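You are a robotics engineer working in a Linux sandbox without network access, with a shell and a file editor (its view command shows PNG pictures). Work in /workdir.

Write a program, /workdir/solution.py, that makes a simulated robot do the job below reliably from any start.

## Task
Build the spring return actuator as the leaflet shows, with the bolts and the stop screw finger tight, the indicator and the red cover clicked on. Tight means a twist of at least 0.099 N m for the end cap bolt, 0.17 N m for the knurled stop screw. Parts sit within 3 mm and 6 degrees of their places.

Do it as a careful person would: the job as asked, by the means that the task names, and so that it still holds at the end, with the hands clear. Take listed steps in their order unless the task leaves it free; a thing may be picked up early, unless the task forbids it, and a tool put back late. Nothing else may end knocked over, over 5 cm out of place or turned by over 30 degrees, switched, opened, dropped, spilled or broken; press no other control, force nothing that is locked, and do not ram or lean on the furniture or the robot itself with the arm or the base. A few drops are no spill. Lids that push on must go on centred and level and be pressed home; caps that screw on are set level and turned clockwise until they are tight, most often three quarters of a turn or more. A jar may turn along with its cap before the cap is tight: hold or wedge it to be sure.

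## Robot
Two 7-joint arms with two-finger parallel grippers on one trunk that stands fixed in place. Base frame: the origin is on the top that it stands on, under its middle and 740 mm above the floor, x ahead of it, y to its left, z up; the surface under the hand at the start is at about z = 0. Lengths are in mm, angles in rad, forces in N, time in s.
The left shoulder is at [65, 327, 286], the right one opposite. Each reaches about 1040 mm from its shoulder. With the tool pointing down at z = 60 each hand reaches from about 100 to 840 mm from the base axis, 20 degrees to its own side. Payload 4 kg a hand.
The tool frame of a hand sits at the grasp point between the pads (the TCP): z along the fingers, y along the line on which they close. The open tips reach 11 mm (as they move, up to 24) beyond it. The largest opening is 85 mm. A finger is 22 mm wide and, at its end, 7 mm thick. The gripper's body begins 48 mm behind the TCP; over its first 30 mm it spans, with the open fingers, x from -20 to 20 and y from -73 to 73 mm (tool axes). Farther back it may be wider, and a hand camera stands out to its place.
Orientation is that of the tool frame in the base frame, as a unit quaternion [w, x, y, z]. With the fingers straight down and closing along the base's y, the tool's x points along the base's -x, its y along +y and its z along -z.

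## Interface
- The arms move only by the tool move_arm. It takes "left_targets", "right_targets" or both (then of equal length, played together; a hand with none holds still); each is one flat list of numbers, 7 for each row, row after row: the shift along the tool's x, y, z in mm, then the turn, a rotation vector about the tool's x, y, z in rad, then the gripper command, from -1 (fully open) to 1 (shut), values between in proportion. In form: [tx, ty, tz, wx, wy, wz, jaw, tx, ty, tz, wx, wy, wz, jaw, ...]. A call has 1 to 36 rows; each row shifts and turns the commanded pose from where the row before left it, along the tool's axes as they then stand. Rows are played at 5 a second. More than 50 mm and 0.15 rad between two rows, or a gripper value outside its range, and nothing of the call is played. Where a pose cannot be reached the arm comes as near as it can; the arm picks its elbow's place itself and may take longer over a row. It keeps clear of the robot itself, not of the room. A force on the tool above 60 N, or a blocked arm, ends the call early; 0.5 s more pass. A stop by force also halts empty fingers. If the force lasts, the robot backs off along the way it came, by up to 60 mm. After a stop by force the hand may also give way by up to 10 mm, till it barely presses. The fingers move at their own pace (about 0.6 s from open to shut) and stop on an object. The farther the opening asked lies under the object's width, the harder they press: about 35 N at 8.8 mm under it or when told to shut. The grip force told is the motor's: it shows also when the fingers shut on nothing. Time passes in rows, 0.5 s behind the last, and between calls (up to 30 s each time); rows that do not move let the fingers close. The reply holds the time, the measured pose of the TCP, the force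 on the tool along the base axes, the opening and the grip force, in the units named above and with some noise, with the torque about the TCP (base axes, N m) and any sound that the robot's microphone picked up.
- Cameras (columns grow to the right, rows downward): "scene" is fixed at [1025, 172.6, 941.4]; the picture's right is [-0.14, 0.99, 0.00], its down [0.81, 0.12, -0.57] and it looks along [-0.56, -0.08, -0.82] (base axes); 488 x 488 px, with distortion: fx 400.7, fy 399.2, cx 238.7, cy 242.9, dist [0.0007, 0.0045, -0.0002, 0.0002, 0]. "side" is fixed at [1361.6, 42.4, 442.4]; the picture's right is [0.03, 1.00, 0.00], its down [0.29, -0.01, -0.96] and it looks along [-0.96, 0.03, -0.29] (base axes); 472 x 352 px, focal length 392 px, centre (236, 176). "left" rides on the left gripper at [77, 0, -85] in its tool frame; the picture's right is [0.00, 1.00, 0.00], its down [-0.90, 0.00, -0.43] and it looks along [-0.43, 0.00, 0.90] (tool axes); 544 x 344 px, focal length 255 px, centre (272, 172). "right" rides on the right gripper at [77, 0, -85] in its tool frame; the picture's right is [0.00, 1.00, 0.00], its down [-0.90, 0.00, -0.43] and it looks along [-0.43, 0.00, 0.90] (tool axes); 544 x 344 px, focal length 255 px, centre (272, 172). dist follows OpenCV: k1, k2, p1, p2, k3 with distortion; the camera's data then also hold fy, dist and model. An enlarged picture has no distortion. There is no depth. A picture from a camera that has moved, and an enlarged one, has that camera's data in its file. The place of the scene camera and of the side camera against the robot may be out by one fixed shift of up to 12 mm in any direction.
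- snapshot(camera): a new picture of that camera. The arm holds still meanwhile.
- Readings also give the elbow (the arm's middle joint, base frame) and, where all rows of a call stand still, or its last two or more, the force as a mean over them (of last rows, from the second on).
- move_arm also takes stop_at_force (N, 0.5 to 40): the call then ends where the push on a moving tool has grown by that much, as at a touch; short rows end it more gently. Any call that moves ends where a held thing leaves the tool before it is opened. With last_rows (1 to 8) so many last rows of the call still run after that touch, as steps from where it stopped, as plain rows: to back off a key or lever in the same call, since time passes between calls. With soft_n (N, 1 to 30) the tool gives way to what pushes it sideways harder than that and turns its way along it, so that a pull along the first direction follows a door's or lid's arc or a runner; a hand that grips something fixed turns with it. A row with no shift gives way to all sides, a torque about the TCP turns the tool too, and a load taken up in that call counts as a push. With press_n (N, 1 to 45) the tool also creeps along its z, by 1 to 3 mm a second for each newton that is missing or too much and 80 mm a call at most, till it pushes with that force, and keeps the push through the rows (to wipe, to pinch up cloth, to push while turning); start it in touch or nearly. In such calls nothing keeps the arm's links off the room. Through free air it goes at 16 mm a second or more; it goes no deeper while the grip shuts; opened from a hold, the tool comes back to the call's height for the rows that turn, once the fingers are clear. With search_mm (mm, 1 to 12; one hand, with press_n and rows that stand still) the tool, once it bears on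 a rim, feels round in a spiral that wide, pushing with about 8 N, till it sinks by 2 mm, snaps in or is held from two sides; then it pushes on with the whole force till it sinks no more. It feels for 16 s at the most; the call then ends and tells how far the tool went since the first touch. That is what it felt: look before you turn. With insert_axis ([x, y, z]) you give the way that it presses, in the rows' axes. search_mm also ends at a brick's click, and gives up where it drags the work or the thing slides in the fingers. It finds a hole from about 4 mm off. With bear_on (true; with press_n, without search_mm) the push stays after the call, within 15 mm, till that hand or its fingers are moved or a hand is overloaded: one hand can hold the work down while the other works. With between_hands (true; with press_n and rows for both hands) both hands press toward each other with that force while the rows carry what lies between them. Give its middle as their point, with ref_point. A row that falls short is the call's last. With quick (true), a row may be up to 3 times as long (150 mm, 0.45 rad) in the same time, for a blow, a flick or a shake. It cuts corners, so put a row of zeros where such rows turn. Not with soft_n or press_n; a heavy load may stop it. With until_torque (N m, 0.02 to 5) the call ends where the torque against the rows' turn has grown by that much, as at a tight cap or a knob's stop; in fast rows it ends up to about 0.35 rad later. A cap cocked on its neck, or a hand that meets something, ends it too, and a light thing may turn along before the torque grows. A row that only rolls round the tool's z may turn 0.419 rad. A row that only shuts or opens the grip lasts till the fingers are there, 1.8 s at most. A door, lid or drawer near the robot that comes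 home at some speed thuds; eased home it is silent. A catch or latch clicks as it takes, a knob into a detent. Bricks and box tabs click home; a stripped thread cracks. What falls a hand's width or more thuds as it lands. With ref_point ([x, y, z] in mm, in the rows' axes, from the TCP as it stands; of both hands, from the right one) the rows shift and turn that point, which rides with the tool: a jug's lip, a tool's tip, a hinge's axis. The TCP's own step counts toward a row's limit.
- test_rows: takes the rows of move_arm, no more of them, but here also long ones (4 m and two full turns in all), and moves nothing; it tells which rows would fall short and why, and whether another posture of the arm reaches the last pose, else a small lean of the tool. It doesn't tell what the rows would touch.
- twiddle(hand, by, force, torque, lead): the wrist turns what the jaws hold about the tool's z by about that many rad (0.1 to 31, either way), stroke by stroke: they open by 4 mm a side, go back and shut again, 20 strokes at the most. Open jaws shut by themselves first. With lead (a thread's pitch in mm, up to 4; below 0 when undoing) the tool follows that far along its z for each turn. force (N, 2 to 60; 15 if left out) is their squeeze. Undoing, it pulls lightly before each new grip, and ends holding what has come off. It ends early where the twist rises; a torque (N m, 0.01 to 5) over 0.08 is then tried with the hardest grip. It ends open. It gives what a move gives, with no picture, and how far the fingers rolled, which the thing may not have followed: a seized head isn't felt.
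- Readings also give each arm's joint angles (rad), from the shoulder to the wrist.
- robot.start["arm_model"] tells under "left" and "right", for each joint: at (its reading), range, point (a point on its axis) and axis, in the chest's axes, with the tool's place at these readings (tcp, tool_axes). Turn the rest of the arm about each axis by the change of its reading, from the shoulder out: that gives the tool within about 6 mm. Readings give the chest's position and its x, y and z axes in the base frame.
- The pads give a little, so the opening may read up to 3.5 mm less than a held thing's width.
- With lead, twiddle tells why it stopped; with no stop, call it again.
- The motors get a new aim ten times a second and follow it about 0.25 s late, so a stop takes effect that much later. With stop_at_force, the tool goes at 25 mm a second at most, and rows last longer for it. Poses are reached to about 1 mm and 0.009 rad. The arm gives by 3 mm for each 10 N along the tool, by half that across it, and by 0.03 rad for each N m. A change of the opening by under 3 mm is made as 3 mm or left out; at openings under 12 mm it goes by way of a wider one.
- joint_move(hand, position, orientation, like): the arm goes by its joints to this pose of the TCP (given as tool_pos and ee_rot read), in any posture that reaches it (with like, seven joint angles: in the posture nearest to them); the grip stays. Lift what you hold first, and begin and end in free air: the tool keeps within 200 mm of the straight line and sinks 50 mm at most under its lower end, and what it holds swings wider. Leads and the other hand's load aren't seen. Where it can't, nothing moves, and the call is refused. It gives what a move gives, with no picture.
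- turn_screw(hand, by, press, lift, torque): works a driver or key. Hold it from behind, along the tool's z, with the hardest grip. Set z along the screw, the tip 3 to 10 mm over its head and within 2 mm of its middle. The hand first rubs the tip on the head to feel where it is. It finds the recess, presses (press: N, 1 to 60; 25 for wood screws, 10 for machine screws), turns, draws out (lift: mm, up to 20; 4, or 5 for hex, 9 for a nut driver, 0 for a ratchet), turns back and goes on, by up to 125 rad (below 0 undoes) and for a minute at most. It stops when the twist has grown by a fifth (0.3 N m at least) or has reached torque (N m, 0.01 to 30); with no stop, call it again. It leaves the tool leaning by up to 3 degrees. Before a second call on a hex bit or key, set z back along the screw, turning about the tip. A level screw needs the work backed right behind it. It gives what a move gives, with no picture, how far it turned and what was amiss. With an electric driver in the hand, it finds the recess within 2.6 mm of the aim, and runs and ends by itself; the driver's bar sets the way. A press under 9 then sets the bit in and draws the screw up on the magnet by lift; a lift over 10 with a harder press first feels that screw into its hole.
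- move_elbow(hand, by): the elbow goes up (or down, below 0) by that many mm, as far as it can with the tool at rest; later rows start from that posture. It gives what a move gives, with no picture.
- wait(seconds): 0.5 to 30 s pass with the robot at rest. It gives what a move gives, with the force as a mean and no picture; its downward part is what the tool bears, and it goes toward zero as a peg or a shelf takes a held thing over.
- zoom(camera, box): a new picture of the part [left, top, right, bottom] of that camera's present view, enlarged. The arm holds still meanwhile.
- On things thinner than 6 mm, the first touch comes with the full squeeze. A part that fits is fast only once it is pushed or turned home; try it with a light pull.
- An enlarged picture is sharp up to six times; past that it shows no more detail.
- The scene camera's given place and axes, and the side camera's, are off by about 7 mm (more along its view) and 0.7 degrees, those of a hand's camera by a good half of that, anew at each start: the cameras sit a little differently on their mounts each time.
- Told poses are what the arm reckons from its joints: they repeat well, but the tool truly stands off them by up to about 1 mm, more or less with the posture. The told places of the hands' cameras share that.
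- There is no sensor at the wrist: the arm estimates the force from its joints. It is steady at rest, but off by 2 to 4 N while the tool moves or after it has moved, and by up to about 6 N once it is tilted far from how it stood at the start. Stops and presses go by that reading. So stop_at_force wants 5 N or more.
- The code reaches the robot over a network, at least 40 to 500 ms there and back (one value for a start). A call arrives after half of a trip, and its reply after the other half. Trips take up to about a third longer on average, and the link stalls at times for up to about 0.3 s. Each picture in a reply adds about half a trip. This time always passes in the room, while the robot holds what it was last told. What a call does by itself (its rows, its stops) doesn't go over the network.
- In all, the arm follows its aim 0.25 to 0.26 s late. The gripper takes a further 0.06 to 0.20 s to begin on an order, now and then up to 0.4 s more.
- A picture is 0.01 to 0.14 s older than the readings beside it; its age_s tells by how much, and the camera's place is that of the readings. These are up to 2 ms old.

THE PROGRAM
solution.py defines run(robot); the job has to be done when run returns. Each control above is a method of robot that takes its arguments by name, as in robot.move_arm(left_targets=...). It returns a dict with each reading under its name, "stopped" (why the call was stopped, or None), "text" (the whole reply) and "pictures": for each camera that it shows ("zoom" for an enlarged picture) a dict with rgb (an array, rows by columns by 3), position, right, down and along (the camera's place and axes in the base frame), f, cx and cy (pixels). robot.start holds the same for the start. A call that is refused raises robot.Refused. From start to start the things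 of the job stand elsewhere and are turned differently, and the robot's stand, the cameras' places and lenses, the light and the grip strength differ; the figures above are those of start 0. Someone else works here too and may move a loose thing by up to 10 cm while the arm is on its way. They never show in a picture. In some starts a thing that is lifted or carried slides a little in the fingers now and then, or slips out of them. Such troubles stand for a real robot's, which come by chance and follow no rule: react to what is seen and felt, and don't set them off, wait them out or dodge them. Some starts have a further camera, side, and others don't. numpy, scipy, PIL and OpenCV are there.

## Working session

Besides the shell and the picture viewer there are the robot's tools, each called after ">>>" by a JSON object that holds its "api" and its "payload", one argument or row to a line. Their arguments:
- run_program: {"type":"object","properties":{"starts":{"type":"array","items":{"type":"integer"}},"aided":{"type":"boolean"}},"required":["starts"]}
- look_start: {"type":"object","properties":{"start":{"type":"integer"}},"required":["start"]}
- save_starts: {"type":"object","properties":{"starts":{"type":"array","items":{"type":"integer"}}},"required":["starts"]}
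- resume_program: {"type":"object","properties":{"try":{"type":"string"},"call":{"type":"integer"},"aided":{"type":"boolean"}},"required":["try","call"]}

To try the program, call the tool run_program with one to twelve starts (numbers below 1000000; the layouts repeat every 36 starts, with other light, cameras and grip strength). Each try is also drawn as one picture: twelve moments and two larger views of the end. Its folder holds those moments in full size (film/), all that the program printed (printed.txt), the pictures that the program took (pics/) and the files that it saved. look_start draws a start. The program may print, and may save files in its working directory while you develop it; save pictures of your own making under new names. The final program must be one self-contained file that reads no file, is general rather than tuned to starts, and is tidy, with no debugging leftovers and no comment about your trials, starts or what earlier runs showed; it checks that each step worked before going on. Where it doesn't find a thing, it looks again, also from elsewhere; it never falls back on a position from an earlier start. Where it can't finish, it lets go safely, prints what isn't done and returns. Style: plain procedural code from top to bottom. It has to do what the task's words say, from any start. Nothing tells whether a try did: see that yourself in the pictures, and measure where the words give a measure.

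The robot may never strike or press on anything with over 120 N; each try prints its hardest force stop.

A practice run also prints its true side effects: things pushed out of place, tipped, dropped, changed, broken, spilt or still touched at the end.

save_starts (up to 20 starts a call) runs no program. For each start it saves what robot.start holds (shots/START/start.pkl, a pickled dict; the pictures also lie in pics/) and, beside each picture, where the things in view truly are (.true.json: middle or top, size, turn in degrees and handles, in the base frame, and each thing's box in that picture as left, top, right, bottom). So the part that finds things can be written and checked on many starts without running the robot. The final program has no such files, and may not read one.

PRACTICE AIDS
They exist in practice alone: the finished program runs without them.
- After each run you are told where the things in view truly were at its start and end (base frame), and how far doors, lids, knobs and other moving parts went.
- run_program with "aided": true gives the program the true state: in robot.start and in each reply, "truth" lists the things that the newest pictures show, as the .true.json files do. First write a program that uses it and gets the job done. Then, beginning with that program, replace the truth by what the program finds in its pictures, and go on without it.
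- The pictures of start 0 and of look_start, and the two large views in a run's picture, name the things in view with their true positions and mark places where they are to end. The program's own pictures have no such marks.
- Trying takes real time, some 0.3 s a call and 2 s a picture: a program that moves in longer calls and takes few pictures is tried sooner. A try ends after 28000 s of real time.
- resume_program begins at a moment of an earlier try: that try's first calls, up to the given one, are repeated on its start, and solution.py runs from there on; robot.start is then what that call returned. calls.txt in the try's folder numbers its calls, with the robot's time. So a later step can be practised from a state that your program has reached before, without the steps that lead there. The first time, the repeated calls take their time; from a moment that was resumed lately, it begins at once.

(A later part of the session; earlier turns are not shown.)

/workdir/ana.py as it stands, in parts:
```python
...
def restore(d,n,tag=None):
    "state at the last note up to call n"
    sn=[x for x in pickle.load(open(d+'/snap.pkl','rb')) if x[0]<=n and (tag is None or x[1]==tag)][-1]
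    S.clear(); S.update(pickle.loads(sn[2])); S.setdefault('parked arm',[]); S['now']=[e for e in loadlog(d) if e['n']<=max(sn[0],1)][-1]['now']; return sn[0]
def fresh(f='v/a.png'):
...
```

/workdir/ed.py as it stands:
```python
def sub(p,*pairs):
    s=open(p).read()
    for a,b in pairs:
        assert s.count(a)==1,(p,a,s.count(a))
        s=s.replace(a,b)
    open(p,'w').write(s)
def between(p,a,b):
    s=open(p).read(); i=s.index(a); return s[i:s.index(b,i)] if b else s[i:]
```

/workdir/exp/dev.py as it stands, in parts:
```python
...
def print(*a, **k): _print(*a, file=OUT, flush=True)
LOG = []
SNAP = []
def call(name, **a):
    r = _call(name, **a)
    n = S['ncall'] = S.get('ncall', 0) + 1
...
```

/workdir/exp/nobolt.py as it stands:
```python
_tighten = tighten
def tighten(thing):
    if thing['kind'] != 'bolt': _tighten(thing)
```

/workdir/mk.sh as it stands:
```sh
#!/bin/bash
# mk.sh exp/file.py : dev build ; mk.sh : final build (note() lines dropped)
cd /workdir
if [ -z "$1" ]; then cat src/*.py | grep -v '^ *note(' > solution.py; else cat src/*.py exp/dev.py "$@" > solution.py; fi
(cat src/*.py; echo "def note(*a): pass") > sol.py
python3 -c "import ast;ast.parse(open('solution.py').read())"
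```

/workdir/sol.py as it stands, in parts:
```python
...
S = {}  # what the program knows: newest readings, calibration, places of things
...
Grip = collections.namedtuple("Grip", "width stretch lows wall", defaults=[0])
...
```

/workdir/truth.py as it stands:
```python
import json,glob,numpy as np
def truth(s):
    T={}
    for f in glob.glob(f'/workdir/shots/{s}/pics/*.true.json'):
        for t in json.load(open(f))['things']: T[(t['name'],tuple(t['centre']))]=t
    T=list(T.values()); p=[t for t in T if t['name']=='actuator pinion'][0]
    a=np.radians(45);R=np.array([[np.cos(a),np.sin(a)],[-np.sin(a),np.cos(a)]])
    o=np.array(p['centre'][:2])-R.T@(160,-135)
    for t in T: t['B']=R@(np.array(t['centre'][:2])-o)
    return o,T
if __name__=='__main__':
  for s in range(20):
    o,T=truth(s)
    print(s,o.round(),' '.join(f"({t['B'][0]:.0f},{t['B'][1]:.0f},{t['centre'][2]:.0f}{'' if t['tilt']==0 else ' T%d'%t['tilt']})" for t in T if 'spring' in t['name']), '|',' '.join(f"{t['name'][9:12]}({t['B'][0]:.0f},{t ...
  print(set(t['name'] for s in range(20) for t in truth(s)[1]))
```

>>> {"api": "run_program", "payload": {
  "starts": [1,2,4,5,7,9,10,13],
  "aided": true
}}

```text
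start 1: the program ran to its end; ended at 134 s after 74 calls; force stops 0; side effects: none; picture: runs/021_start1/film.png
truly, at the start (base frame, mm): actuator pinion middle [573.0, 149.0, 19.0], turned 45.0 degrees; pinion bush middle [609.0, 194.0, 23.0], turned 45.0 degrees; thrust collar middle [650.0, 227.0, 21.0], turned 45.0 degrees; actuator piston middle [489.0, 61.0, 18.0], turned -173.0 degrees; return spring middle [467.0, -85.0, 19.0], turned 127.0 degrees; return spring middle [131.0, 71.0, 19.0], turned -138.0 degrees; return spring middle [315.0, -150.0, 19.0], turned -86.0 degrees; return spring middle [456.0, -124.0, 19.0], turned 3.0 degrees; return spring middle [292.0, 18.0, 19.0], turned 168.0 degrees; return spring middle [237.0, 55.0, 19.0], turned 0.0 degrees; end cap seal middle [138.0, -67.0, 17.0], turned 45.0 degrees; actuator end cap middle [167.0, 175.0, 26.0], turned -163.0 degrees; sealing washer middle [517.0, 260.0, 16.0], turned 45.0 degrees; indicator cap middle [689.0, 265.0, 25.0], turned 45.0 degrees; end cap bolt middle [430.0, 275.0, 34.0], turned 45.0 degrees; end cap bolt middle [462.0, 307.0, 34.0], turned 45.0 degrees
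truly, at the end (base frame, mm): actuator pinion middle [573.0, 149.0, 19.0], turned 45.0 degrees; pinion bush middle [609.0, 194.0, 23.0], turned 45.0 degrees; thrust collar middle [650.0, 227.0, 21.0], turned 45.0 degrees; actuator piston middle [489.0, 61.0, 18.0], turned -173.0 degrees; return spring middle [467.0, -85.0, 19.0], turned 127.0 degrees; return spring middle [131.0, 71.0, 19.0], turned -138.0 degrees; return spring middle [315.0, -150.0, 19.0], turned -86.0 degrees; return spring middle [456.0, -124.0, 19.0], turned 3.0 degrees; return spring middle [292.0, 18.0, 19.0], turned 168.0 degrees; return spring middle [237.0, 55.0, 19.0], turned 0.0 degrees; end cap seal middle [138.0, -67.0, 17.0], turned 45.0 degrees; actuator end cap middle [167.0, 175.0, 26.0], turned -163.0 degrees; sealing washer middle [517.0, 260.0, 16.0], turned 45.0 degrees; indicator cap middle [689.0, 265.0, 25.0], turned 45.0 degrees; end cap bolt middle [430.0, 275.0, 34.0], turned 45.0 degrees; end cap bolt middle [462.0, 307.0, 34.0], turned 45.0 degrees
CRASH

start 2: the program ran to its end; ended at 108 s after 49 calls; force stops 0; side effects: none; picture: runs/021_start2/film.png
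truly, at the start (base frame, mm): actuator pinion middle [573.0, 219.0, 19.0], turned 45.0 degrees; pinion bush middle [609.0, 265.0, 23.0], turned 45.0 degrees; thrust collar middle [650.0, 297.0, 21.0], turned 45.0 degrees; actuator piston middle [335.0, 44.0, 50.0], turned 153.0 degrees; return spring middle [185.0, -215.0, 19.0], turned 134.0 degrees; return spring middle [117.0, -107.0, 19.0], turned 166.0 degrees; return spring middle [459.0, -51.0, 19.0], turned -68.0 degrees; return spring middle [447.0, 59.0, 19.0], turned -179.0 degrees; return spring middle [196.0, 250.0, 19.0], turned 97.0 degrees; return spring middle [462.0, 193.0, 19.0], turned -23.0 degrees; end cap seal middle [138.0, 4.0, 17.0], turned 45.0 degrees; actuator end cap middle [141.0, 165.0, 26.0], turned -146.0 degrees; sealing washer middle [517.0, 331.0, 16.0], turned 45.0 degrees; indicator cap middle [689.0, 335.0, 25.0], turned 45.0 degrees; end cap bolt middle [430.0, 345.0, 34.0], turned 45.0 degrees; end cap bolt middle [462.0, 378.0, 34.0], turned 45.0 degrees
truly, at the end (base frame, mm): actuator pinion middle [573.0, 219.0, 19.0], turned 45.0 degrees; pinion bush middle [609.0, 265.0, 23.0], turned 45.0 degrees; thrust collar middle [650.0, 297.0, 21.0], turned 45.0 degrees; actuator piston middle [335.0, 44.0, 50.0], turned 153.0 degrees; return spring middle [185.0, -215.0, 19.0], turned 134.0 degrees; return spring middle [117.0, -107.0, 19.0], turned 166.0 degrees; return spring middle [459.0, -51.0, 19.0], turned -68.0 degrees; return spring middle [447.0, 59.0, 19.0], turned -179.0 degrees; return spring middle [196.0, 250.0, 19.0], turned 97.0 degrees; return spring middle [462.0, 193.0, 19.0], turned -23.0 degrees; end cap seal middle [138.0, 4.0, 17.0], turned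 45.0 degrees; actuator end cap middle [141.0, 165.0, 26.0], turned -146.0 degrees; sealing washer middle [517.0, 331.0, 16.0], turned 45.0 degrees; indicator cap middle [689.0, 335.0, 25.0], turned 45.0 degrees; end cap bolt middle [430.0, 345.0, 34.0], turned 45.0 degrees; end cap bolt middle [462.0, 378.0, 34.0], turned 45.0 degrees
CRASH

start 4: the program ran to its end; ended at 131 s after 49 calls; force stops 0; side effects: none; picture: runs/021_start4/film.png
truly, at the start (base frame, mm): actuator pinion middle [573.0, 149.0, 19.0], turned 45.0 degrees; pinion bush middle [609.0, 194.0, 23.0], turned 45.0 degrees; thrust collar middle [650.0, 227.0, 21.0], turned 45.0 degrees; actuator piston middle [242.0, -286.0, 18.0], turned 62.0 degrees; return spring middle [243.0, -2.0, 19.0], turned -161.0 degrees; return spring middle [62.0, -201.0, 19.0], turned -135.0 degrees; return spring middle [408.0, 13.0, 19.0], turned 171.0 degrees; return spring middle [227.0, 63.0, 19.0], turned -131.0 degrees; return spring middle [463.0, -31.0, 19.0], turned -47.0 degrees; return spring middle [575.0, 53.0, 19.0], turned -142.0 degrees; end cap seal middle [133.0, -62.0, 17.0], turned 46.0 degrees; actuator end cap middle [203.0, 174.0, 26.0], turned -14.0 degrees; sealing washer middle [517.0, 260.0, 16.0], turned 45.0 degrees; indicator cap middle [689.0, 265.0, 25.0], turned 45.0 degrees; end cap bolt middle [430.0, 275.0, 34.0], turned 45.0 degrees; end cap bolt middle [462.0, 307.0, 34.0], turned 45.0 degrees
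truly, at the end (base frame, mm): actuator pinion middle [573.0, 149.0, 19.0], turned 45.0 degrees; pinion bush middle [609.0, 194.0, 23.0], turned 45.0 degrees; thrust collar middle [650.0, 227.0, 21.0], turned 45.0 degrees; actuator piston middle [242.0, -286.0, 18.0], turned 62.0 degrees; return spring middle [243.0, -2.0, 19.0], turned -161.0 degrees; return spring middle [62.0, -201.0, 19.0], turned -135.0 degrees; return spring middle [408.0, 13.0, 19.0], turned 171.0 degrees; return spring middle [227.0, 63.0, 19.0], turned -131.0 degrees; return spring middle [463.0, -31.0, 19.0], turned -47.0 degrees; return spring middle [575.0, 53.0, 19.0], turned -142.0 degrees; end cap seal middle [133.0, -62.0, 17.0], turned 46.0 degrees; actuator end cap middle [203.0, 174.0, 26.0], turned -14.0 degrees; sealing washer middle [517.0, 260.0, 16.0], turned 45.0 degrees; indicator cap middle [689.0, 265.0, 25.0], turned 45.0 degrees; end cap bolt middle [430.0, 275.0, 34.0], turned 45.0 degrees; end cap bolt middle [462.0, 307.0, 34.0], turned 45.0 degrees
CRASH

start 5: the program ran to its end; ended at 118 s after 49 calls; force stops 0; side effects: none; picture: runs/021_start5/film.png
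truly, at the start (base frame, mm): actuator pinion middle [573.0, 219.0, 19.0], turned 45.0 degrees; pinion bush middle [609.0, 265.0, 23.0], turned 45.0 degrees; thrust collar middle [650.0, 297.0, 21.0], turned 45.0 degrees; actuator piston middle [421.0, -29.0, 18.0], turned 35.0 degrees; return spring middle [177.0, 141.0, 19.0], turned 43.0 degrees; return spring middle [470.0, 83.0, 19.0], turned -133.0 degrees; return spring middle [226.0, -12.0, 19.0], turned 111.0 degrees; return spring middle [315.0, -117.0, 19.0], turned -4.0 degrees; return spring middle [275.0, -132.0, 19.0], turned -101.0 degrees; return spring middle [208.0, 49.0, 19.0], turned 74.0 degrees; end cap seal middle [134.0, 9.0, 17.0], turned 44.0 degrees; actuator end cap middle [189.0, 255.0, 26.0], turned -54.0 degrees; sealing washer middle [517.0, 331.0, 16.0], turned 45.0 degrees; indicator cap middle [689.0, 335.0, 25.0], turned 45.0 degrees; end cap bolt middle [430.0, 345.0, 34.0], turned 45.0 degrees; end cap bolt middle [462.0, 378.0, 34.0], turned 45.0 degrees
truly, at the end (base frame, mm): actuator pinion middle [573.0, 219.0, 19.0], turned 45.0 degrees; pinion bush middle [609.0, 265.0, 23.0], turned 45.0 degrees; thrust collar middle [650.0, 297.0, 21.0], turned 45.0 degrees; actuator piston middle [421.0, -29.0, 18.0], turned 35.0 degrees; return spring middle [470.0, 83.0, 19.0], turned -133.0 degrees; return spring middle [226.0, -12.0, 19.0], turned 111.0 degrees; return spring middle [315.0, -117.0, 19.0], turned -4.0 degrees; return spring middle [275.0, -132.0, 19.0], turned -101.0 degrees; end cap seal middle [134.0, 9.0, 17.0], turned 44.0 degrees; actuator end cap middle [189.0, 255.0, 26.0], turned -54.0 degrees; sealing washer middle [517.0, 331.0, 16.0], turned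 45.0 degrees; indicator cap middle [689.0, 335.0, 25.0], turned 45.0 degrees; end cap bolt middle [430.0, 345.0, 34.0], turned 45.0 degrees; end cap bolt middle [462.0, 378.0, 34.0], turned 45.0 degrees; end cap bolt middle [495.0, 410.0, 34.0], turned 45.0 degrees; end cap bolt middle [527.0, 443.0, 34.0], turned 45.0 degrees
CRASH

start 7: the program ran to its end; ended at 121 s after 50 calls; force stops 0; side effects: none; picture: runs/021_start7/film.png
truly, at the start (base frame, mm): actuator pinion middle [573.0, 149.0, 19.0], turned 45.0 degrees; pinion bush middle [609.0, 194.0, 23.0], turned 45.0 degrees; thrust collar middle [650.0, 227.0, 21.0], turned 45.0 degrees; actuator piston middle [347.0, -209.0, 18.0], turned 168.0 degrees; return spring middle [495.0, -74.0, 19.0], turned -65.0 degrees; return spring middle [223.0, 77.0, 19.0], turned -7.0 degrees; return spring middle [312.0, 21.0, 19.0], turned -15.0 degrees; return spring middle [219.0, -85.0, 19.0], turned 96.0 degrees; return spring middle [100.0, -145.0, 19.0], turned -47.0 degrees; return spring middle [180.0, 23.0, 19.0], turned -150.0 degrees; end cap seal middle [138.0, -67.0, 17.0], turned 45.0 degrees; actuator end cap middle [239.0, 248.0, 26.0], turned -123.0 degrees; sealing washer middle [517.0, 260.0, 16.0], turned 45.0 degrees; indicator cap middle [689.0, 265.0, 25.0], turned 45.0 degrees; end cap bolt middle [430.0, 275.0, 34.0], turned 45.0 degrees; end cap bolt middle [462.0, 307.0, 34.0], turned 45.0 degrees
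truly, at the end (base frame, mm): actuator pinion middle [573.0, 149.0, 19.0], turned 45.0 degrees; pinion bush middle [609.0, 194.0, 23.0], turned 45.0 degrees; thrust collar middle [650.0, 227.0, 21.0], turned 45.0 degrees; actuator piston middle [347.0, -209.0, 18.0], turned 168.0 degrees; return spring middle [495.0, -74.0, 19.0], turned -65.0 degrees; return spring middle [223.0, 77.0, 19.0], turned -7.0 degrees; return spring middle [312.0, 21.0, 19.0], turned -15.0 degrees; return spring middle [219.0, -85.0, 19.0], turned 96.0 degrees; return spring middle [100.0, -145.0, 19.0], turned -47.0 degrees; return spring middle [180.0, 23.0, 19.0], turned -150.0 degrees; end cap seal middle [138.0, -67.0, 17.0], turned 45.0 degrees; actuator end cap middle [239.0, 248.0, 26.0], turned -123.0 degrees; sealing washer middle [517.0, 260.0, 16.0], turned 45.0 degrees; indicator cap middle [689.0, 265.0, 25.0], turned 45.0 degrees; end cap bolt middle [430.0, 275.0, 34.0], turned 45.0 degrees; end cap bolt middle [462.0, 307.0, 34.0], turned 45.0 degrees
CRASH

start 9: the program ran to its end; ended at 108 s after 50 calls; force stops 0; side effects: none; picture: runs/021_start9/film.png
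truly, at the start (base frame, mm): actuator pinion middle [573.0, 219.0, 19.0], turned 45.0 degrees; pinion bush middle [609.0, 265.0, 23.0], turned 45.0 degrees; thrust collar middle [650.0, 297.0, 21.0], turned 45.0 degrees; actuator piston middle [499.0, 138.0, 18.0], turned -171.0 degrees; return spring middle [411.0, 62.0, 19.0], turned 123.0 degrees; return spring middle [363.0, 70.0, 8.0], turned 44.0 degrees; return spring middle [299.0, -134.0, 19.0], turned 30.0 degrees; return spring middle [554.0, 55.0, 19.0], turned 66.0 degrees; return spring middle [42.0, -130.0, 19.0], turned 59.0 degrees; return spring middle [137.0, 159.0, 19.0], turned 122.0 degrees; end cap seal middle [138.0, 4.0, 17.0], turned 45.0 degrees; actuator end cap middle [217.0, 98.0, 26.0], turned 42.0 degrees; sealing washer middle [517.0, 331.0, 16.0], turned 45.0 degrees; indicator cap middle [689.0, 335.0, 25.0], turned 45.0 degrees; end cap bolt middle [430.0, 345.0, 34.0], turned 45.0 degrees; end cap bolt middle [462.0, 378.0, 34.0], turned 45.0 degrees
truly, at the end (base frame, mm): actuator pinion middle [573.0, 219.0, 19.0], turned 45.0 degrees; pinion bush middle [609.0, 265.0, 23.0], turned 45.0 degrees; thrust collar middle [650.0, 297.0, 21.0], turned 45.0 degrees; actuator piston middle [499.0, 138.0, 18.0], turned -171.0 degrees; return spring middle [411.0, 62.0, 19.0], turned 123.0 degrees; return spring middle [363.0, 70.0, 8.0], turned 44.0 degrees; return spring middle [299.0, -134.0, 19.0], turned 30.0 degrees; return spring middle [554.0, 55.0, 19.0], turned 66.0 degrees; return spring middle [42.0, -130.0, 19.0], turned 59.0 degrees; return spring middle [137.0, 159.0, 19.0], turned 122.0 degrees; end cap seal middle [138.0, 4.0, 17.0], turned 45.0 degrees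; actuator end cap middle [217.0, 98.0, 26.0], turned 42.0 degrees; sealing washer middle [517.0, 331.0, 16.0], turned 45.0 degrees; indicator cap middle [689.0, 335.0, 25.0], turned 45.0 degrees; end cap bolt middle [430.0, 345.0, 34.0], turned 45.0 degrees; end cap bolt middle [462.0, 378.0, 34.0], turned 45.0 degrees
CRASH

start 10: the program ran to its end; ended at 112 s after 49 calls; force stops 0; side effects: none; picture: runs/021_start10/film.png
truly, at the start (base frame, mm): actuator pinion middle [573.0, 148.0, 19.0], turned 45.0 degrees; pinion bush middle [610.0, 194.0, 23.0], turned 45.0 degrees; thrust collar middle [651.0, 226.0, 21.0], turned 45.0 degrees; actuator piston middle [230.0, -144.0, 28.0], turned 28.0 degrees; return spring middle [191.0, 55.0, 19.0], turned -88.0 degrees; return spring middle [318.0, 49.0, 19.0], turned 136.0 degrees; return spring middle [116.0, -247.0, 19.0], turned 94.0 degrees; return spring middle [192.0, -314.0, 19.0], turned -167.0 degrees; return spring middle [368.0, -126.0, 19.0], turned 31.0 degrees; return spring middle [262.0, -298.0, 19.0], turned 27.0 degrees; end cap seal middle [138.0, -67.0, 17.0], turned 45.0 degrees; actuator end cap middle [229.0, 233.0, 26.0], turned 20.0 degrees; sealing washer middle [518.0, 260.0, 16.0], turned 45.0 degrees; indicator cap middle [689.0, 264.0, 25.0], turned 45.0 degrees; end cap bolt middle [430.0, 274.0, 34.0], turned 45.0 degrees; end cap bolt middle [462.0, 307.0, 34.0], turned 45.0 degrees
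truly, at the end (base frame, mm): actuator pinion middle [573.0, 148.0, 19.0], turned 45.0 degrees; pinion bush middle [610.0, 194.0, 23.0], turned 45.0 degrees; thrust collar middle [651.0, 226.0, 21.0], turned 45.0 degrees; actuator piston middle [230.0, -144.0, 28.0], turned 28.0 degrees; return spring middle [191.0, 55.0, 19.0], turned -88.0 degrees; return spring middle [318.0, 49.0, 19.0], turned 136.0 degrees; return spring middle [116.0, -247.0, 19.0], turned 94.0 degrees; return spring middle [192.0, -314.0, 19.0], turned -167.0 degrees; return spring middle [368.0, -126.0, 19.0], turned 31.0 degrees; return spring middle [262.0, -298.0, 19.0], turned 27.0 degrees; end cap seal middle [138.0, -67.0, 17.0], turned 45.0 degrees; actuator end cap middle [229.0, 233.0, 26.0], turned 20.0 degrees; sealing washer middle [518.0, 260.0, 16.0], turned 45.0 degrees; indicator cap middle [689.0, 264.0, 25.0], turned 45.0 degrees; end cap bolt middle [430.0, 274.0, 34.0], turned 45.0 degrees; end cap bolt middle [462.0, 307.0, 34.0], turned 45.0 degrees
CRASH

start 13: the program ran to its end; ended at 118 s after 49 calls; force stops 0; side effects: none; picture: runs/021_start13/film.png
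truly, at the start (base frame, mm): actuator pinion middle [573.0, 149.0, 19.0], turned 45.0 degrees; pinion bush middle [609.0, 194.0, 23.0], turned 45.0 degrees; thrust collar middle [650.0, 227.0, 21.0], turned 45.0 degrees; actuator piston middle [277.0, -42.0, 46.0], turned 168.0 degrees; return spring middle [428.0, -56.0, 19.0], turned 40.0 degrees; return spring middle [510.0, 32.0, 19.0], turned -129.0 degrees; return spring middle [439.0, -8.0, 19.0], turned -119.0 degrees; return spring middle [165.0, -235.0, 19.0], turned -132.0 degrees; return spring middle [385.0, -155.0, 19.0], turned -157.0 degrees; return spring middle [139.0, -212.0, 19.0], turned -133.0 degrees; end cap seal middle [138.0, -67.0, 17.0], turned 45.0 degrees; actuator end cap middle [199.0, 206.0, 26.0], turned -28.0 degrees; sealing washer middle [517.0, 260.0, 16.0], turned 45.0 degrees; indicator cap middle [689.0, 265.0, 25.0], turned 45.0 degrees; end cap bolt middle [430.0, 275.0, 34.0], turned 45.0 degrees; end cap bolt middle [462.0, 307.0, 34.0], turned 45.0 degrees
truly, at the end (base frame, mm): actuator pinion middle [573.0, 149.0, 19.0], turned 45.0 degrees; pinion bush middle [609.0, 194.0, 23.0], turned 45.0 degrees; thrust collar middle [650.0, 227.0, 21.0], turned 45.0 degrees; actuator piston middle [277.0, -42.0, 46.0], turned 168.0 degrees; return spring middle [428.0, -56.0, 19.0], turned 40.0 degrees; return spring middle [510.0, 32.0, 19.0], turned -129.0 degrees; return spring middle [439.0, -8.0, 19.0], turned -119.0 degrees; return spring middle [165.0, -235.0, 19.0], turned -132.0 degrees; return spring middle [385.0, -155.0, 19.0], turned -157.0 degrees; return spring middle [139.0, -212.0, 19.0], turned -133.0 degrees; end cap seal middle [138.0, -67.0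, 17.0], turned 45.0 degrees; actuator end cap middle [199.0, 206.0, 26.0], turned -28.0 degrees; sealing washer middle [517.0, 260.0, 16.0], turned 45.0 degrees; indicator cap middle [689.0, 265.0, 25.0], turned 45.0 degrees; end cap bolt middle [430.0, 275.0, 34.0], turned 45.0 degrees; end cap bolt middle [462.0, 307.0, 34.0], turned 45.0 degrees
CRASH
```

```bash
cd /workdir; cat runs/021_start2/notes.txt | cut -c1-250; cat fake.py; cat tf.py
```

```text
body [364.13 201.77  -0.05] 44.92659318987446 [-2.03  4.15 -4.75  0.    0.    0.  ] gain [1.19 1.21 1.23]
body [0, 0, 0]; foot [0, 0, 0]; leaflet [254, 200, 129]; end cap [-184, 132, 0]; piston [-132, -87, 75]; tray [240, -135, 0]; rack [241, 55, 0]; spring plate [-300, -113, 0]; seal plate [-300, 20, 0]; piston holder [-165, -121, 0]; washer stand [201,
[42 t=66] surveyed missing []
[46 t=102] inspected pinion B[ 160.33 -134.41   17.88] T90.0 z@-90 x@179.9 0.62 0.63
[46 t=102] grasp pinion ((80, 5, 22.5, 180, 0, 17.6), np.float64(0.8), 31.6)
Traceback (most recent call last):
  File "solution.py", line 2073, in run
    try: _run(robot)
         ~~~~^^^^^^^
  File "solution.py", line 2018, in run
    do_step(to_do[0])
    ~~~~~~~^^^^^^^^^^
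  File "solution.py", line 2009, in do_step
    assemble(step, in_body(*HOMES[step]))
    ~~~~~~~~^^^^^^^^^^^^^^^^^^^^^^^^^^^^^
  File "solution.py", line 1929, in assemble
    place = place or fetch(thing, home)
                     ~~~~~^^^^^^^^^^^^^
  File "solution.py", line 1918, in fetch
    take(thing, grasp)
    ~~~~^^^^^^^^^^^^^^
  File "solution.py", line 1596, in take
    come_down(thing, grasp["hold"], grasp["opening"])
    ~~~~~~~~~^^^^^^^^^^^^^^^^^^^^^^^^^^^^^^^^^^^^^^^^
  File "solution.py", line 1584, in come_down
    still_there(thing, pics)
    ~~~~~~~~~~~^^^^^^^^^^^^^
  File "solution.py", line 1569, in still_there
    note("hover", kind, pose[0] - thing["pose"][0], round(score, 2), round(thing["score"], 2))
    ~~~~^^^^^^^^^^^^^^^^^^^^^^^^^^^^^^^^^^^^^^^^^^^^^^^^^^^^^^^^^^^^^^^^^^^^^^^^^^^^^^^^^^^^^^
  File "solution.py", line 2062, in note
    SNAP.append((S.get('ncall', 0), a[0], state()))
                                          ~~~~~^^
  File "solution.py", line 2052, in state
    return pickle.dumps({k: v for k, v in S.items() if k not in ('robot', 'now')})
           ~~~~~~~~~~~~^^^^^^^^^^^^^^^^^^^^^^^^^^^^^^^^^^^^^^^^^^^^^^^^^^^^^^^^^^^
_pickle.PicklingError: Can't pickle <class '<run_path>.Grip'>: import of module '<run_path>' failed

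real 373 cpu 80
"kinematic stand-in for the robot: no physics, blank pictures"
import pickle,numpy as np,sol
from scipy.spatial.transform import Rotation
class Fake:
    class Refused(Exception): pass
    def __init__(s,start,m):
        s.m=m; s.start=pickle.load(open(f'/workdir/shots/{start}/start.pkl','rb')); s.now={k:v for k,v in s.start.items() if k!='pictures'}; s.t=0
    def put(s,h,pose,q):
        x,y,z,w=Rotation.from_matrix(pose[1]).as_quat(); s.now.update({h+'_tool_pos':list(pose[0]),h+'_ee_rot':[w,x,y,z],h+'_joint angles':list(q)})
    def rep(s,**k): s.now['clock']=round(s.t,1); return {**s.now,'stopped':None,'text':'','pictures':{},**k}
    def joint_move(s,hand,position,orientation,like):
        w,x,y,z=orientation; s.t+=1+3*np.abs(np.array(like)-s.now[hand+'_joint angles']).max(); s.put(hand,(np.array(position),Rotation.from_quat([x,y,z,w]).as_matrix()),like); return s.rep()
    def move_arm(s,**a):
        m=s.m; h='left' if 'left_targets' in a else 'right'; P=m.tool(h); rows=np.reshape(a[h+'_targets'],(-1,7))
        for r in rows: P=m.compose(P,(r[:3],m.turn(r[3:6])))
        q=m.nearest_posture(h,P,m.joint_angles(h)); assert q is not None,P
        s.put(h,P,q); s.now[h+'_width']=(1-rows[-1,6])*42.5; s.t+=0.6+0.2*len(rows); return s.rep()
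    def zoom(s,camera,box): s.t+=.3; return s.rep(pictures={'zoom':s.start['pictures'][camera]})
from ana import *
from truth import truth
for d in sorted(glob.glob('runs/01[34]_*')):
    s=int(d.split('start')[1]); o,T=truth(s); P=list(runpics(d).values()); out=[]
    for use in (0,1):
        for p in P: place_camera(p,np.zeros(6))
        S.clear(); S.update(things=[],bench=0.0,camera_error=np.zeros(6),body=dict(kind='body',pose=(vec(*o,0),about(EZ,45))))
        pads=pad_sightings(P[:20:5]) if use else []
        adjust_camera(P[20:27],pads); adjust_camera(P[20:27],pads)
        out+=[len(pads),S['body']['pose'][0]-vec(*o,0),S['camera_error'][:3]]
    print(d[5:],*out)
```

```bash
cd /workdir; python3 - <<'EOF'
from ed import sub
sub('exp/dev.py',("LOG = []\n","LOG = []\nimport copyreg\ncopyreg.pickle(Grip, lambda g: (tuple, (tuple(g),)))\n"))
sub('ana.py',("S.setdefault('parked arm',[]);","S.setdefault('parked arm',[]); [t.update(grip=Grip(*t['grip'])) for t in S['things']+[S['held'] or {}] if 'grip' in t];"))
EOF
./mk.sh exp/nobolt.py; mkdir -p /tmp/x; cd /tmp/x; python3 -c "
import runpy,pickle
g=runpy.run_path('/workdir/solution.py'); print(pickle.loads(pickle.dumps({'a':g['GRIPS']['bush'][0]})))"; python3 -m pyflakes /workdir/sol.py 2>&1 | head
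```

```text
{'a': (33.4, (0.5, 11), (1.9,), 0)}
python3.13: No module named pyflakes
```

>>> {"api": "run_program", "payload": {
  "starts": [1,2,4,5,7,9,10,13],
  "aided": true
}}

```text
start 1: the program ran to its end; ended at 1450 s after 819 calls; force stops 0; side effects: none; picture: runs/022_start1/film.png
truly, at the start (base frame, mm): actuator pinion middle [573.0, 149.0, 19.0], turned 45.0 degrees; pinion bush middle [609.0, 194.0, 23.0], turned 45.0 degrees; thrust collar middle [650.0, 227.0, 21.0], turned 45.0 degrees; actuator piston middle [489.0, 61.0, 18.0], turned -173.0 degrees; return spring middle [467.0, -85.0, 19.0], turned 127.0 degrees; return spring middle [131.0, 71.0, 19.0], turned -138.0 degrees; return spring middle [315.0, -150.0, 19.0], turned -86.0 degrees; return spring middle [456.0, -124.0, 19.0], turned 3.0 degrees; return spring middle [292.0, 18.0, 19.0], turned 168.0 degrees; return spring middle [237.0, 55.0, 19.0], turned 0.0 degrees; end cap seal middle [138.0, -67.0, 17.0], turned 45.0 degrees; actuator end cap middle [167.0, 175.0, 26.0], turned -163.0 degrees; sealing washer middle [517.0, 260.0, 16.0], turned 45.0 degrees; indicator cap middle [689.0, 265.0, 25.0], turned 45.0 degrees; end cap bolt middle [430.0, 275.0, 34.0], turned 45.0 degrees; end cap bolt middle [462.0, 307.0, 34.0], turned 45.0 degrees
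truly, at the end (base frame, mm): actuator pinion middle [375.0, 120.0, 99.0], turned 45.0 degrees; pinion bush middle [398.0, 98.0, 100.0], turned 45.0 degrees; thrust collar middle [408.0, 87.0, 99.0], turned 45.0 degrees; actuator piston middle [364.0, 130.0, 125.0], turned 45.0 degrees; return spring middle [389.0, 125.0, 163.0], turned 158.0 degrees; return spring middle [357.0, 155.0, 163.0], turned 21.0 degrees; return spring middle [347.0, 113.0, 163.0], turned 63.0 degrees; return spring middle [370.0, 107.0, 163.0], turned -118.0 degrees; return spring middle [340.0, 137.0, 163.0], turned 120.0 degrees; end cap seal middle [365.0, 131.0, 152.0], turned 163.0 degrees; actuator end cap middle [364.0, 131.0, 180.0], turned -134.0 degrees; sealing washer middle [364.0, 131.0, 206.0], turned 59.0 degrees; indicator cap middle [417.0, 78.0, 99.0], turned 45.0 degrees; end cap bolt middle [364.0, 182.0, 177.0], turned 1.0 degrees; end cap bolt middle [364.0, 80.0, 177.0], turned 45.0 degrees; end cap bolt middle [313.0, 131.0, 177.0], turned 45.0 degrees
The actuator is built.

start 2: the program ran to its end; ended at 1378 s after 773 calls; force stops 0; side effects: none; picture: runs/022_start2/film.png
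truly, at the start (base frame, mm): actuator pinion middle [573.0, 219.0, 19.0], turned 45.0 degrees; pinion bush middle [609.0, 265.0, 23.0], turned 45.0 degrees; thrust collar middle [650.0, 297.0, 21.0], turned 45.0 degrees; actuator piston middle [335.0, 44.0, 50.0], turned 153.0 degrees; return spring middle [185.0, -215.0, 19.0], turned 134.0 degrees; return spring middle [117.0, -107.0, 19.0], turned 166.0 degrees; return spring middle [459.0, -51.0, 19.0], turned -68.0 degrees; return spring middle [447.0, 59.0, 19.0], turned -179.0 degrees; return spring middle [196.0, 250.0, 19.0], turned 97.0 degrees; return spring middle [462.0, 193.0, 19.0], turned -23.0 degrees; end cap seal middle [138.0, 4.0, 17.0], turned 45.0 degrees; actuator end cap middle [141.0, 165.0, 26.0], turned -146.0 degrees; sealing washer middle [517.0, 331.0, 16.0], turned 45.0 degrees; indicator cap middle [689.0, 335.0, 25.0], turned 45.0 degrees; end cap bolt middle [430.0, 345.0, 34.0], turned 45.0 degrees; end cap bolt middle [462.0, 378.0, 34.0], turned 45.0 degrees
truly, at the end (base frame, mm): actuator pinion middle [375.0, 191.0, 99.0], turned 45.0 degrees; pinion bush middle [397.0, 169.0, 100.0], turned 45.0 degrees; thrust collar middle [408.0, 158.0, 99.0], turned 45.0 degrees; actuator piston middle [364.0, 201.0, 125.0], turned 45.0 degrees; return spring middle [370.0, 177.0, 163.0], turned 105.0 degrees; return spring middle [340.0, 208.0, 163.0], turned -90.0 degrees; return spring middle [388.0, 195.0, 163.0], turned -40.0 degrees; return spring middle [346.0, 184.0, 163.0], turned -119.0 degrees; return spring middle [381.0, 219.0, 163.0], turned 127.0 degrees; return spring middle [357.0, 225.0, 163.0], turned -53.0 degrees; end cap seal middle [365.0, 201.0, 152.0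], turned 45.0 degrees; actuator end cap middle [364.0, 202.0, 180.0], turned -135.0 degrees; sealing washer middle [364.0, 201.0, 206.0], turned 59.0 degrees; indicator cap middle [417.0, 149.0, 99.0], turned 45.0 degrees; end cap bolt middle [364.0, 253.0, 177.0], turned 75.0 degrees; end cap bolt middle [364.0, 151.0, 177.0], turned 0.0 degrees
The actuator is built.

start 4: the program ran to its end; ended at 1616 s after 758 calls; force stops 0; side effects: none; picture: runs/022_start4/film.png
truly, at the start (base frame, mm): actuator pinion middle [573.0, 149.0, 19.0], turned 45.0 degrees; pinion bush middle [609.0, 194.0, 23.0], turned 45.0 degrees; thrust collar middle [650.0, 227.0, 21.0], turned 45.0 degrees; actuator piston middle [242.0, -286.0, 18.0], turned 62.0 degrees; return spring middle [243.0, -2.0, 19.0], turned -161.0 degrees; return spring middle [62.0, -201.0, 19.0], turned -135.0 degrees; return spring middle [408.0, 13.0, 19.0], turned 171.0 degrees; return spring middle [227.0, 63.0, 19.0], turned -131.0 degrees; return spring middle [463.0, -31.0, 19.0], turned -47.0 degrees; return spring middle [575.0, 53.0, 19.0], turned -142.0 degrees; end cap seal middle [133.0, -62.0, 17.0], turned 46.0 degrees; actuator end cap middle [203.0, 174.0, 26.0], turned -14.0 degrees; sealing washer middle [517.0, 260.0, 16.0], turned 45.0 degrees; indicator cap middle [689.0, 265.0, 25.0], turned 45.0 degrees; end cap bolt middle [430.0, 275.0, 34.0], turned 45.0 degrees; end cap bolt middle [462.0, 307.0, 34.0], turned 45.0 degrees
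truly, at the end (base frame, mm): actuator pinion middle [375.0, 120.0, 99.0], turned 45.0 degrees; pinion bush middle [398.0, 98.0, 100.0], turned 45.0 degrees; thrust collar middle [408.0, 87.0, 99.0], turned 45.0 degrees; actuator piston middle [364.0, 131.0, 125.0], turned 45.0 degrees; return spring middle [371.0, 107.0, 163.0], turned -86.0 degrees; return spring middle [382.0, 148.0, 163.0], turned 152.0 degrees; return spring middle [357.0, 155.0, 163.0], turned -110.0 degrees; return spring middle [341.0, 137.0, 163.0], turned -11.0 degrees; return spring middle [347.0, 113.0, 163.0], turned 13.0 degrees; return spring middle [388.0, 125.0, 163.0], turned -142.0 degrees; end cap seal middle [364.0, 131.0, 152.0], turned 166.0 degrees; actuator end cap middle [364.0, 131.0, 180.0], turned -44.0 degrees; sealing washer middle [364.0, 131.0, 206.0], turned 61.0 degrees; indicator cap middle [417.0, 78.0, 99.0], turned 45.0 degrees; end cap bolt middle [364.0, 182.0, 177.0], turned 60.0 degrees; end cap bolt middle [364.0, 80.0, 177.0], turned 45.0 degrees
The actuator is built.

start 5: the program ran to its end; ended at 1563 s after 823 calls; force stops 0; side effects: none; picture: runs/022_start5/film.png
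truly, at the start (base frame, mm): actuator pinion middle [573.0, 219.0, 19.0], turned 45.0 degrees; pinion bush middle [609.0, 265.0, 23.0], turned 45.0 degrees; thrust collar middle [650.0, 297.0, 21.0], turned 45.0 degrees; actuator piston middle [421.0, -29.0, 18.0], turned 35.0 degrees; return spring middle [177.0, 141.0, 19.0], turned 43.0 degrees; return spring middle [470.0, 83.0, 19.0], turned -133.0 degrees; return spring middle [226.0, -12.0, 19.0], turned 111.0 degrees; return spring middle [315.0, -117.0, 19.0], turned -4.0 degrees; return spring middle [275.0, -132.0, 19.0], turned -101.0 degrees; return spring middle [208.0, 49.0, 19.0], turned 74.0 degrees; end cap seal middle [134.0, 9.0, 17.0], turned 44.0 degrees; actuator end cap middle [189.0, 255.0, 26.0], turned -54.0 degrees; sealing washer middle [517.0, 331.0, 16.0], turned 45.0 degrees; indicator cap middle [689.0, 335.0, 25.0], turned 45.0 degrees; end cap bolt middle [430.0, 345.0, 34.0], turned 45.0 degrees; end cap bolt middle [462.0, 378.0, 34.0], turned 45.0 degrees
truly, at the end (base frame, mm): actuator pinion middle [375.0, 191.0, 99.0], turned 45.0 degrees; pinion bush middle [398.0, 169.0, 100.0], turned 45.0 degrees; thrust collar middle [408.0, 158.0, 99.0], turned 45.0 degrees; actuator piston middle [365.0, 201.0, 125.0], turned 46.0 degrees; return spring middle [389.0, 195.0, 163.0], turned -132.0 degrees; return spring middle [371.0, 178.0, 163.0], turned 172.0 degrees; return spring middle [347.0, 184.0, 163.0], turned 57.0 degrees; return spring middle [357.0, 226.0, 163.0], turned 19.0 degrees; end cap seal middle [364.0, 202.0, 152.0], turned 162.0 degrees; actuator end cap middle [364.0, 202.0, 180.0], turned -46.0 degrees; sealing washer middle [364.0, 201.0, 206.0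], turned 60.0 degrees; indicator cap middle [417.0, 149.0, 99.0], turned 45.0 degrees; end cap bolt middle [364.0, 253.0, 177.0], turned 76.0 degrees; end cap bolt middle [364.0, 151.0, 177.0], turned 0.0 degrees; end cap bolt middle [313.0, 202.0, 177.0], turned 60.0 degrees; end cap bolt middle [415.0, 202.0, 177.0], turned -45.0 degrees
The actuator is built.

start 7: the program ran to its end; ended at 1540 s after 777 calls; force stops 0; side effects: none; picture: runs/022_start7/film.png
truly, at the start (base frame, mm): actuator pinion middle [573.0, 149.0, 19.0], turned 45.0 degrees; pinion bush middle [609.0, 194.0, 23.0], turned 45.0 degrees; thrust collar middle [650.0, 227.0, 21.0], turned 45.0 degrees; actuator piston middle [347.0, -209.0, 18.0], turned 168.0 degrees; return spring middle [495.0, -74.0, 19.0], turned -65.0 degrees; return spring middle [223.0, 77.0, 19.0], turned -7.0 degrees; return spring middle [312.0, 21.0, 19.0], turned -15.0 degrees; return spring middle [219.0, -85.0, 19.0], turned 96.0 degrees; return spring middle [100.0, -145.0, 19.0], turned -47.0 degrees; return spring middle [180.0, 23.0, 19.0], turned -150.0 degrees; end cap seal middle [138.0, -67.0, 17.0], turned 45.0 degrees; actuator end cap middle [239.0, 248.0, 26.0], turned -123.0 degrees; sealing washer middle [517.0, 260.0, 16.0], turned 45.0 degrees; indicator cap middle [689.0, 265.0, 25.0], turned 45.0 degrees; end cap bolt middle [430.0, 275.0, 34.0], turned 45.0 degrees; end cap bolt middle [462.0, 307.0, 34.0], turned 45.0 degrees
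truly, at the end (base frame, mm): actuator pinion middle [375.0, 120.0, 99.0], turned 45.0 degrees; pinion bush middle [397.0, 98.0, 100.0], turned 45.0 degrees; thrust collar middle [408.0, 87.0, 99.0], turned 45.0 degrees; actuator piston middle [364.0, 130.0, 125.0], turned 45.0 degrees; return spring middle [388.0, 124.0, 163.0], turned -36.0 degrees; return spring middle [370.0, 107.0, 163.0], turned 38.0 degrees; return spring middle [346.0, 113.0, 163.0], turned 45.0 degrees; return spring middle [357.0, 155.0, 163.0], turned -160.0 degrees; return spring middle [382.0, 148.0, 163.0], turned 103.0 degrees; return spring middle [339.0, 137.0, 163.0], turned -75.0 degrees; end cap seal middle [364.0, 131.0, 152.0], turned 163.0 degrees; actuator end cap middle [365.0, 131.0, 180.0], turned -135.0 degrees; sealing washer middle [365.0, 130.0, 206.0], turned 60.0 degrees; indicator cap middle [417.0, 78.0, 99.0], turned 45.0 degrees; end cap bolt middle [364.0, 80.0, 177.0], turned 45.0 degrees; end cap bolt middle [364.0, 182.0, 177.0], turned 0.0 degrees
The actuator is built.

start 9: the program ran to its end; ended at 1703 s after 961 calls; force stops 0; side effects: none; picture: runs/022_start9/film.png
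truly, at the start (base frame, mm): actuator pinion middle [573.0, 219.0, 19.0], turned 45.0 degrees; pinion bush middle [609.0, 265.0, 23.0], turned 45.0 degrees; thrust collar middle [650.0, 297.0, 21.0], turned 45.0 degrees; actuator piston middle [499.0, 138.0, 18.0], turned -171.0 degrees; return spring middle [411.0, 62.0, 19.0], turned 123.0 degrees; return spring middle [363.0, 70.0, 8.0], turned 44.0 degrees; return spring middle [299.0, -134.0, 19.0], turned 30.0 degrees; return spring middle [554.0, 55.0, 19.0], turned 66.0 degrees; return spring middle [42.0, -130.0, 19.0], turned 59.0 degrees; return spring middle [137.0, 159.0, 19.0], turned 122.0 degrees; end cap seal middle [138.0, 4.0, 17.0], turned 45.0 degrees; actuator end cap middle [217.0, 98.0, 26.0], turned 42.0 degrees; sealing washer middle [517.0, 331.0, 16.0], turned 45.0 degrees; indicator cap middle [689.0, 335.0, 25.0], turned 45.0 degrees; end cap bolt middle [430.0, 345.0, 34.0], turned 45.0 degrees; end cap bolt middle [462.0, 378.0, 34.0], turned 45.0 degrees
truly, at the end (base frame, mm): actuator pinion middle [375.0, 191.0, 99.0], turned -135.0 degrees; pinion bush middle [398.0, 169.0, 100.0], turned 45.0 degrees; thrust collar middle [408.0, 158.0, 99.0], turned 45.0 degrees; actuator piston middle [364.0, 202.0, 125.0], turned 45.0 degrees; return spring middle [346.0, 185.0, 163.0], turned -162.0 degrees; return spring middle [382.0, 220.0, 163.0], turned 45.0 degrees; return spring middle [358.0, 227.0, 163.0], turned 150.0 degrees; return spring middle [389.0, 195.0, 163.0], turned 68.0 degrees; return spring middle [340.0, 208.0, 163.0], turned 59.0 degrees; end cap seal middle [365.0, 202.0, 152.0], turned 105.0 degrees; actuator end cap middle [364.0, 202.0, 180.0], turned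 135.0 degrees; sealing washer middle [364.0, 202.0, 205.0], turned 55.0 degrees; indicator cap middle [417.0, 149.0, 99.0], turned 45.0 degrees; end cap bolt middle [364.0, 151.0, 177.0], turned 0.0 degrees; end cap bolt middle [364.0, 253.0, 177.0], turned 13.0 degrees; end cap bolt middle [415.0, 202.0, 177.0], turned 14.0 degrees
The actuator is built.

start 10: the program ran to its end; ended at 1380 s after 777 calls; force stops 0; side effects: none; picture: runs/022_start10/film.png
truly, at the start (base frame, mm): actuator pinion middle [573.0, 148.0, 19.0], turned 45.0 degrees; pinion bush middle [610.0, 194.0, 23.0], turned 45.0 degrees; thrust collar middle [651.0, 226.0, 21.0], turned 45.0 degrees; actuator piston middle [230.0, -144.0, 28.0], turned 28.0 degrees; return spring middle [191.0, 55.0, 19.0], turned -88.0 degrees; return spring middle [318.0, 49.0, 19.0], turned 136.0 degrees; return spring middle [116.0, -247.0, 19.0], turned 94.0 degrees; return spring middle [192.0, -314.0, 19.0], turned -167.0 degrees; return spring middle [368.0, -126.0, 19.0], turned 31.0 degrees; return spring middle [262.0, -298.0, 19.0], turned 27.0 degrees; end cap seal middle [138.0, -67.0, 17.0], turned 45.0 degrees; actuator end cap middle [229.0, 233.0, 26.0], turned 20.0 degrees; sealing washer middle [518.0, 260.0, 16.0], turned 45.0 degrees; indicator cap middle [689.0, 264.0, 25.0], turned 45.0 degrees; end cap bolt middle [430.0, 274.0, 34.0], turned 45.0 degrees; end cap bolt middle [462.0, 307.0, 34.0], turned 45.0 degrees
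truly, at the end (base frame, mm): actuator pinion middle [375.0, 120.0, 99.0], turned 45.0 degrees; pinion bush middle [397.0, 98.0, 100.0], turned 45.0 degrees; thrust collar middle [408.0, 87.0, 99.0], turned 45.0 degrees; actuator piston middle [365.0, 131.0, 125.0], turned 45.0 degrees; return spring middle [372.0, 107.0, 163.0], turned 17.0 degrees; return spring middle [348.0, 113.0, 163.0], turned -133.0 degrees; return spring middle [379.0, 141.0, 163.0], turned 13.0 degrees; return spring middle [340.0, 137.0, 163.0], turned 179.0 degrees; return spring middle [389.0, 124.0, 163.0], turned -14.0 degrees; return spring middle [358.0, 155.0, 163.0], turned 147.0 degrees; end cap seal middle [364.0, 131.0, 152.0], turned 104.0 degrees; actuator end cap middle [365.0, 131.0, 180.0], turned -45.0 degrees; sealing washer middle [365.0, 132.0, 206.0], turned 60.0 degrees; indicator cap middle [417.0, 78.0, 99.0], turned 45.0 degrees; end cap bolt middle [364.0, 182.0, 177.0], turned -1.0 degrees; end cap bolt middle [364.0, 80.0, 177.0], turned 45.0 degrees
The actuator is built.

start 13: the program ran to its end; ended at 1413 s after 743 calls; force stops 0; side effects: none; picture: runs/022_start13/film.png
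truly, at the start (base frame, mm): actuator pinion middle [573.0, 149.0, 19.0], turned 45.0 degrees; pinion bush middle [609.0, 194.0, 23.0], turned 45.0 degrees; thrust collar middle [650.0, 227.0, 21.0], turned 45.0 degrees; actuator piston middle [277.0, -42.0, 46.0], turned 168.0 degrees; return spring middle [428.0, -56.0, 19.0], turned 40.0 degrees; return spring middle [510.0, 32.0, 19.0], turned -129.0 degrees; return spring middle [439.0, -8.0, 19.0], turned -119.0 degrees; return spring middle [165.0, -235.0, 19.0], turned -132.0 degrees; return spring middle [385.0, -155.0, 19.0], turned -157.0 degrees; return spring middle [139.0, -212.0, 19.0], turned -133.0 degrees; end cap seal middle [138.0, -67.0, 17.0], turned 45.0 degrees; actuator end cap middle [199.0, 206.0, 26.0], turned -28.0 degrees; sealing washer middle [517.0, 260.0, 16.0], turned 45.0 degrees; indicator cap middle [689.0, 265.0, 25.0], turned 45.0 degrees; end cap bolt middle [430.0, 275.0, 34.0], turned 45.0 degrees; end cap bolt middle [462.0, 307.0, 34.0], turned 45.0 degrees
truly, at the end (base frame, mm): actuator pinion middle [375.0, 120.0, 99.0], turned 45.0 degrees; pinion bush middle [397.0, 98.0, 100.0], turned 45.0 degrees; thrust collar middle [408.0, 87.0, 99.0], turned 45.0 degrees; actuator piston middle [365.0, 131.0, 125.0], turned 45.0 degrees; return spring middle [358.0, 155.0, 163.0], turned 100.0 degrees; return spring middle [388.0, 125.0, 163.0], turned -99.0 degrees; return spring middle [347.0, 113.0, 163.0], turned -59.0 degrees; return spring middle [383.0, 149.0, 163.0], turned -101.0 degrees; return spring middle [371.0, 107.0, 163.0], turned -83.0 degrees; return spring middle [340.0, 137.0, 163.0], turned -163.0 degrees; actuator end cap middle [364.0,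 131.0, 180.0], turned -44.0 degrees; sealing washer middle [365.0, 131.0, 206.0], turned 62.0 degrees; indicator cap middle [417.0, 78.0, 99.0], turned 45.0 degrees; end cap bolt middle [364.0, 182.0, 177.0], turned 59.0 degrees; end cap bolt middle [364.0, 80.0, 177.0], turned 44.0 degrees; end cap bolt middle [313.0, 131.0, 177.0], turned -15.0 degrees
The actuator is built.
```

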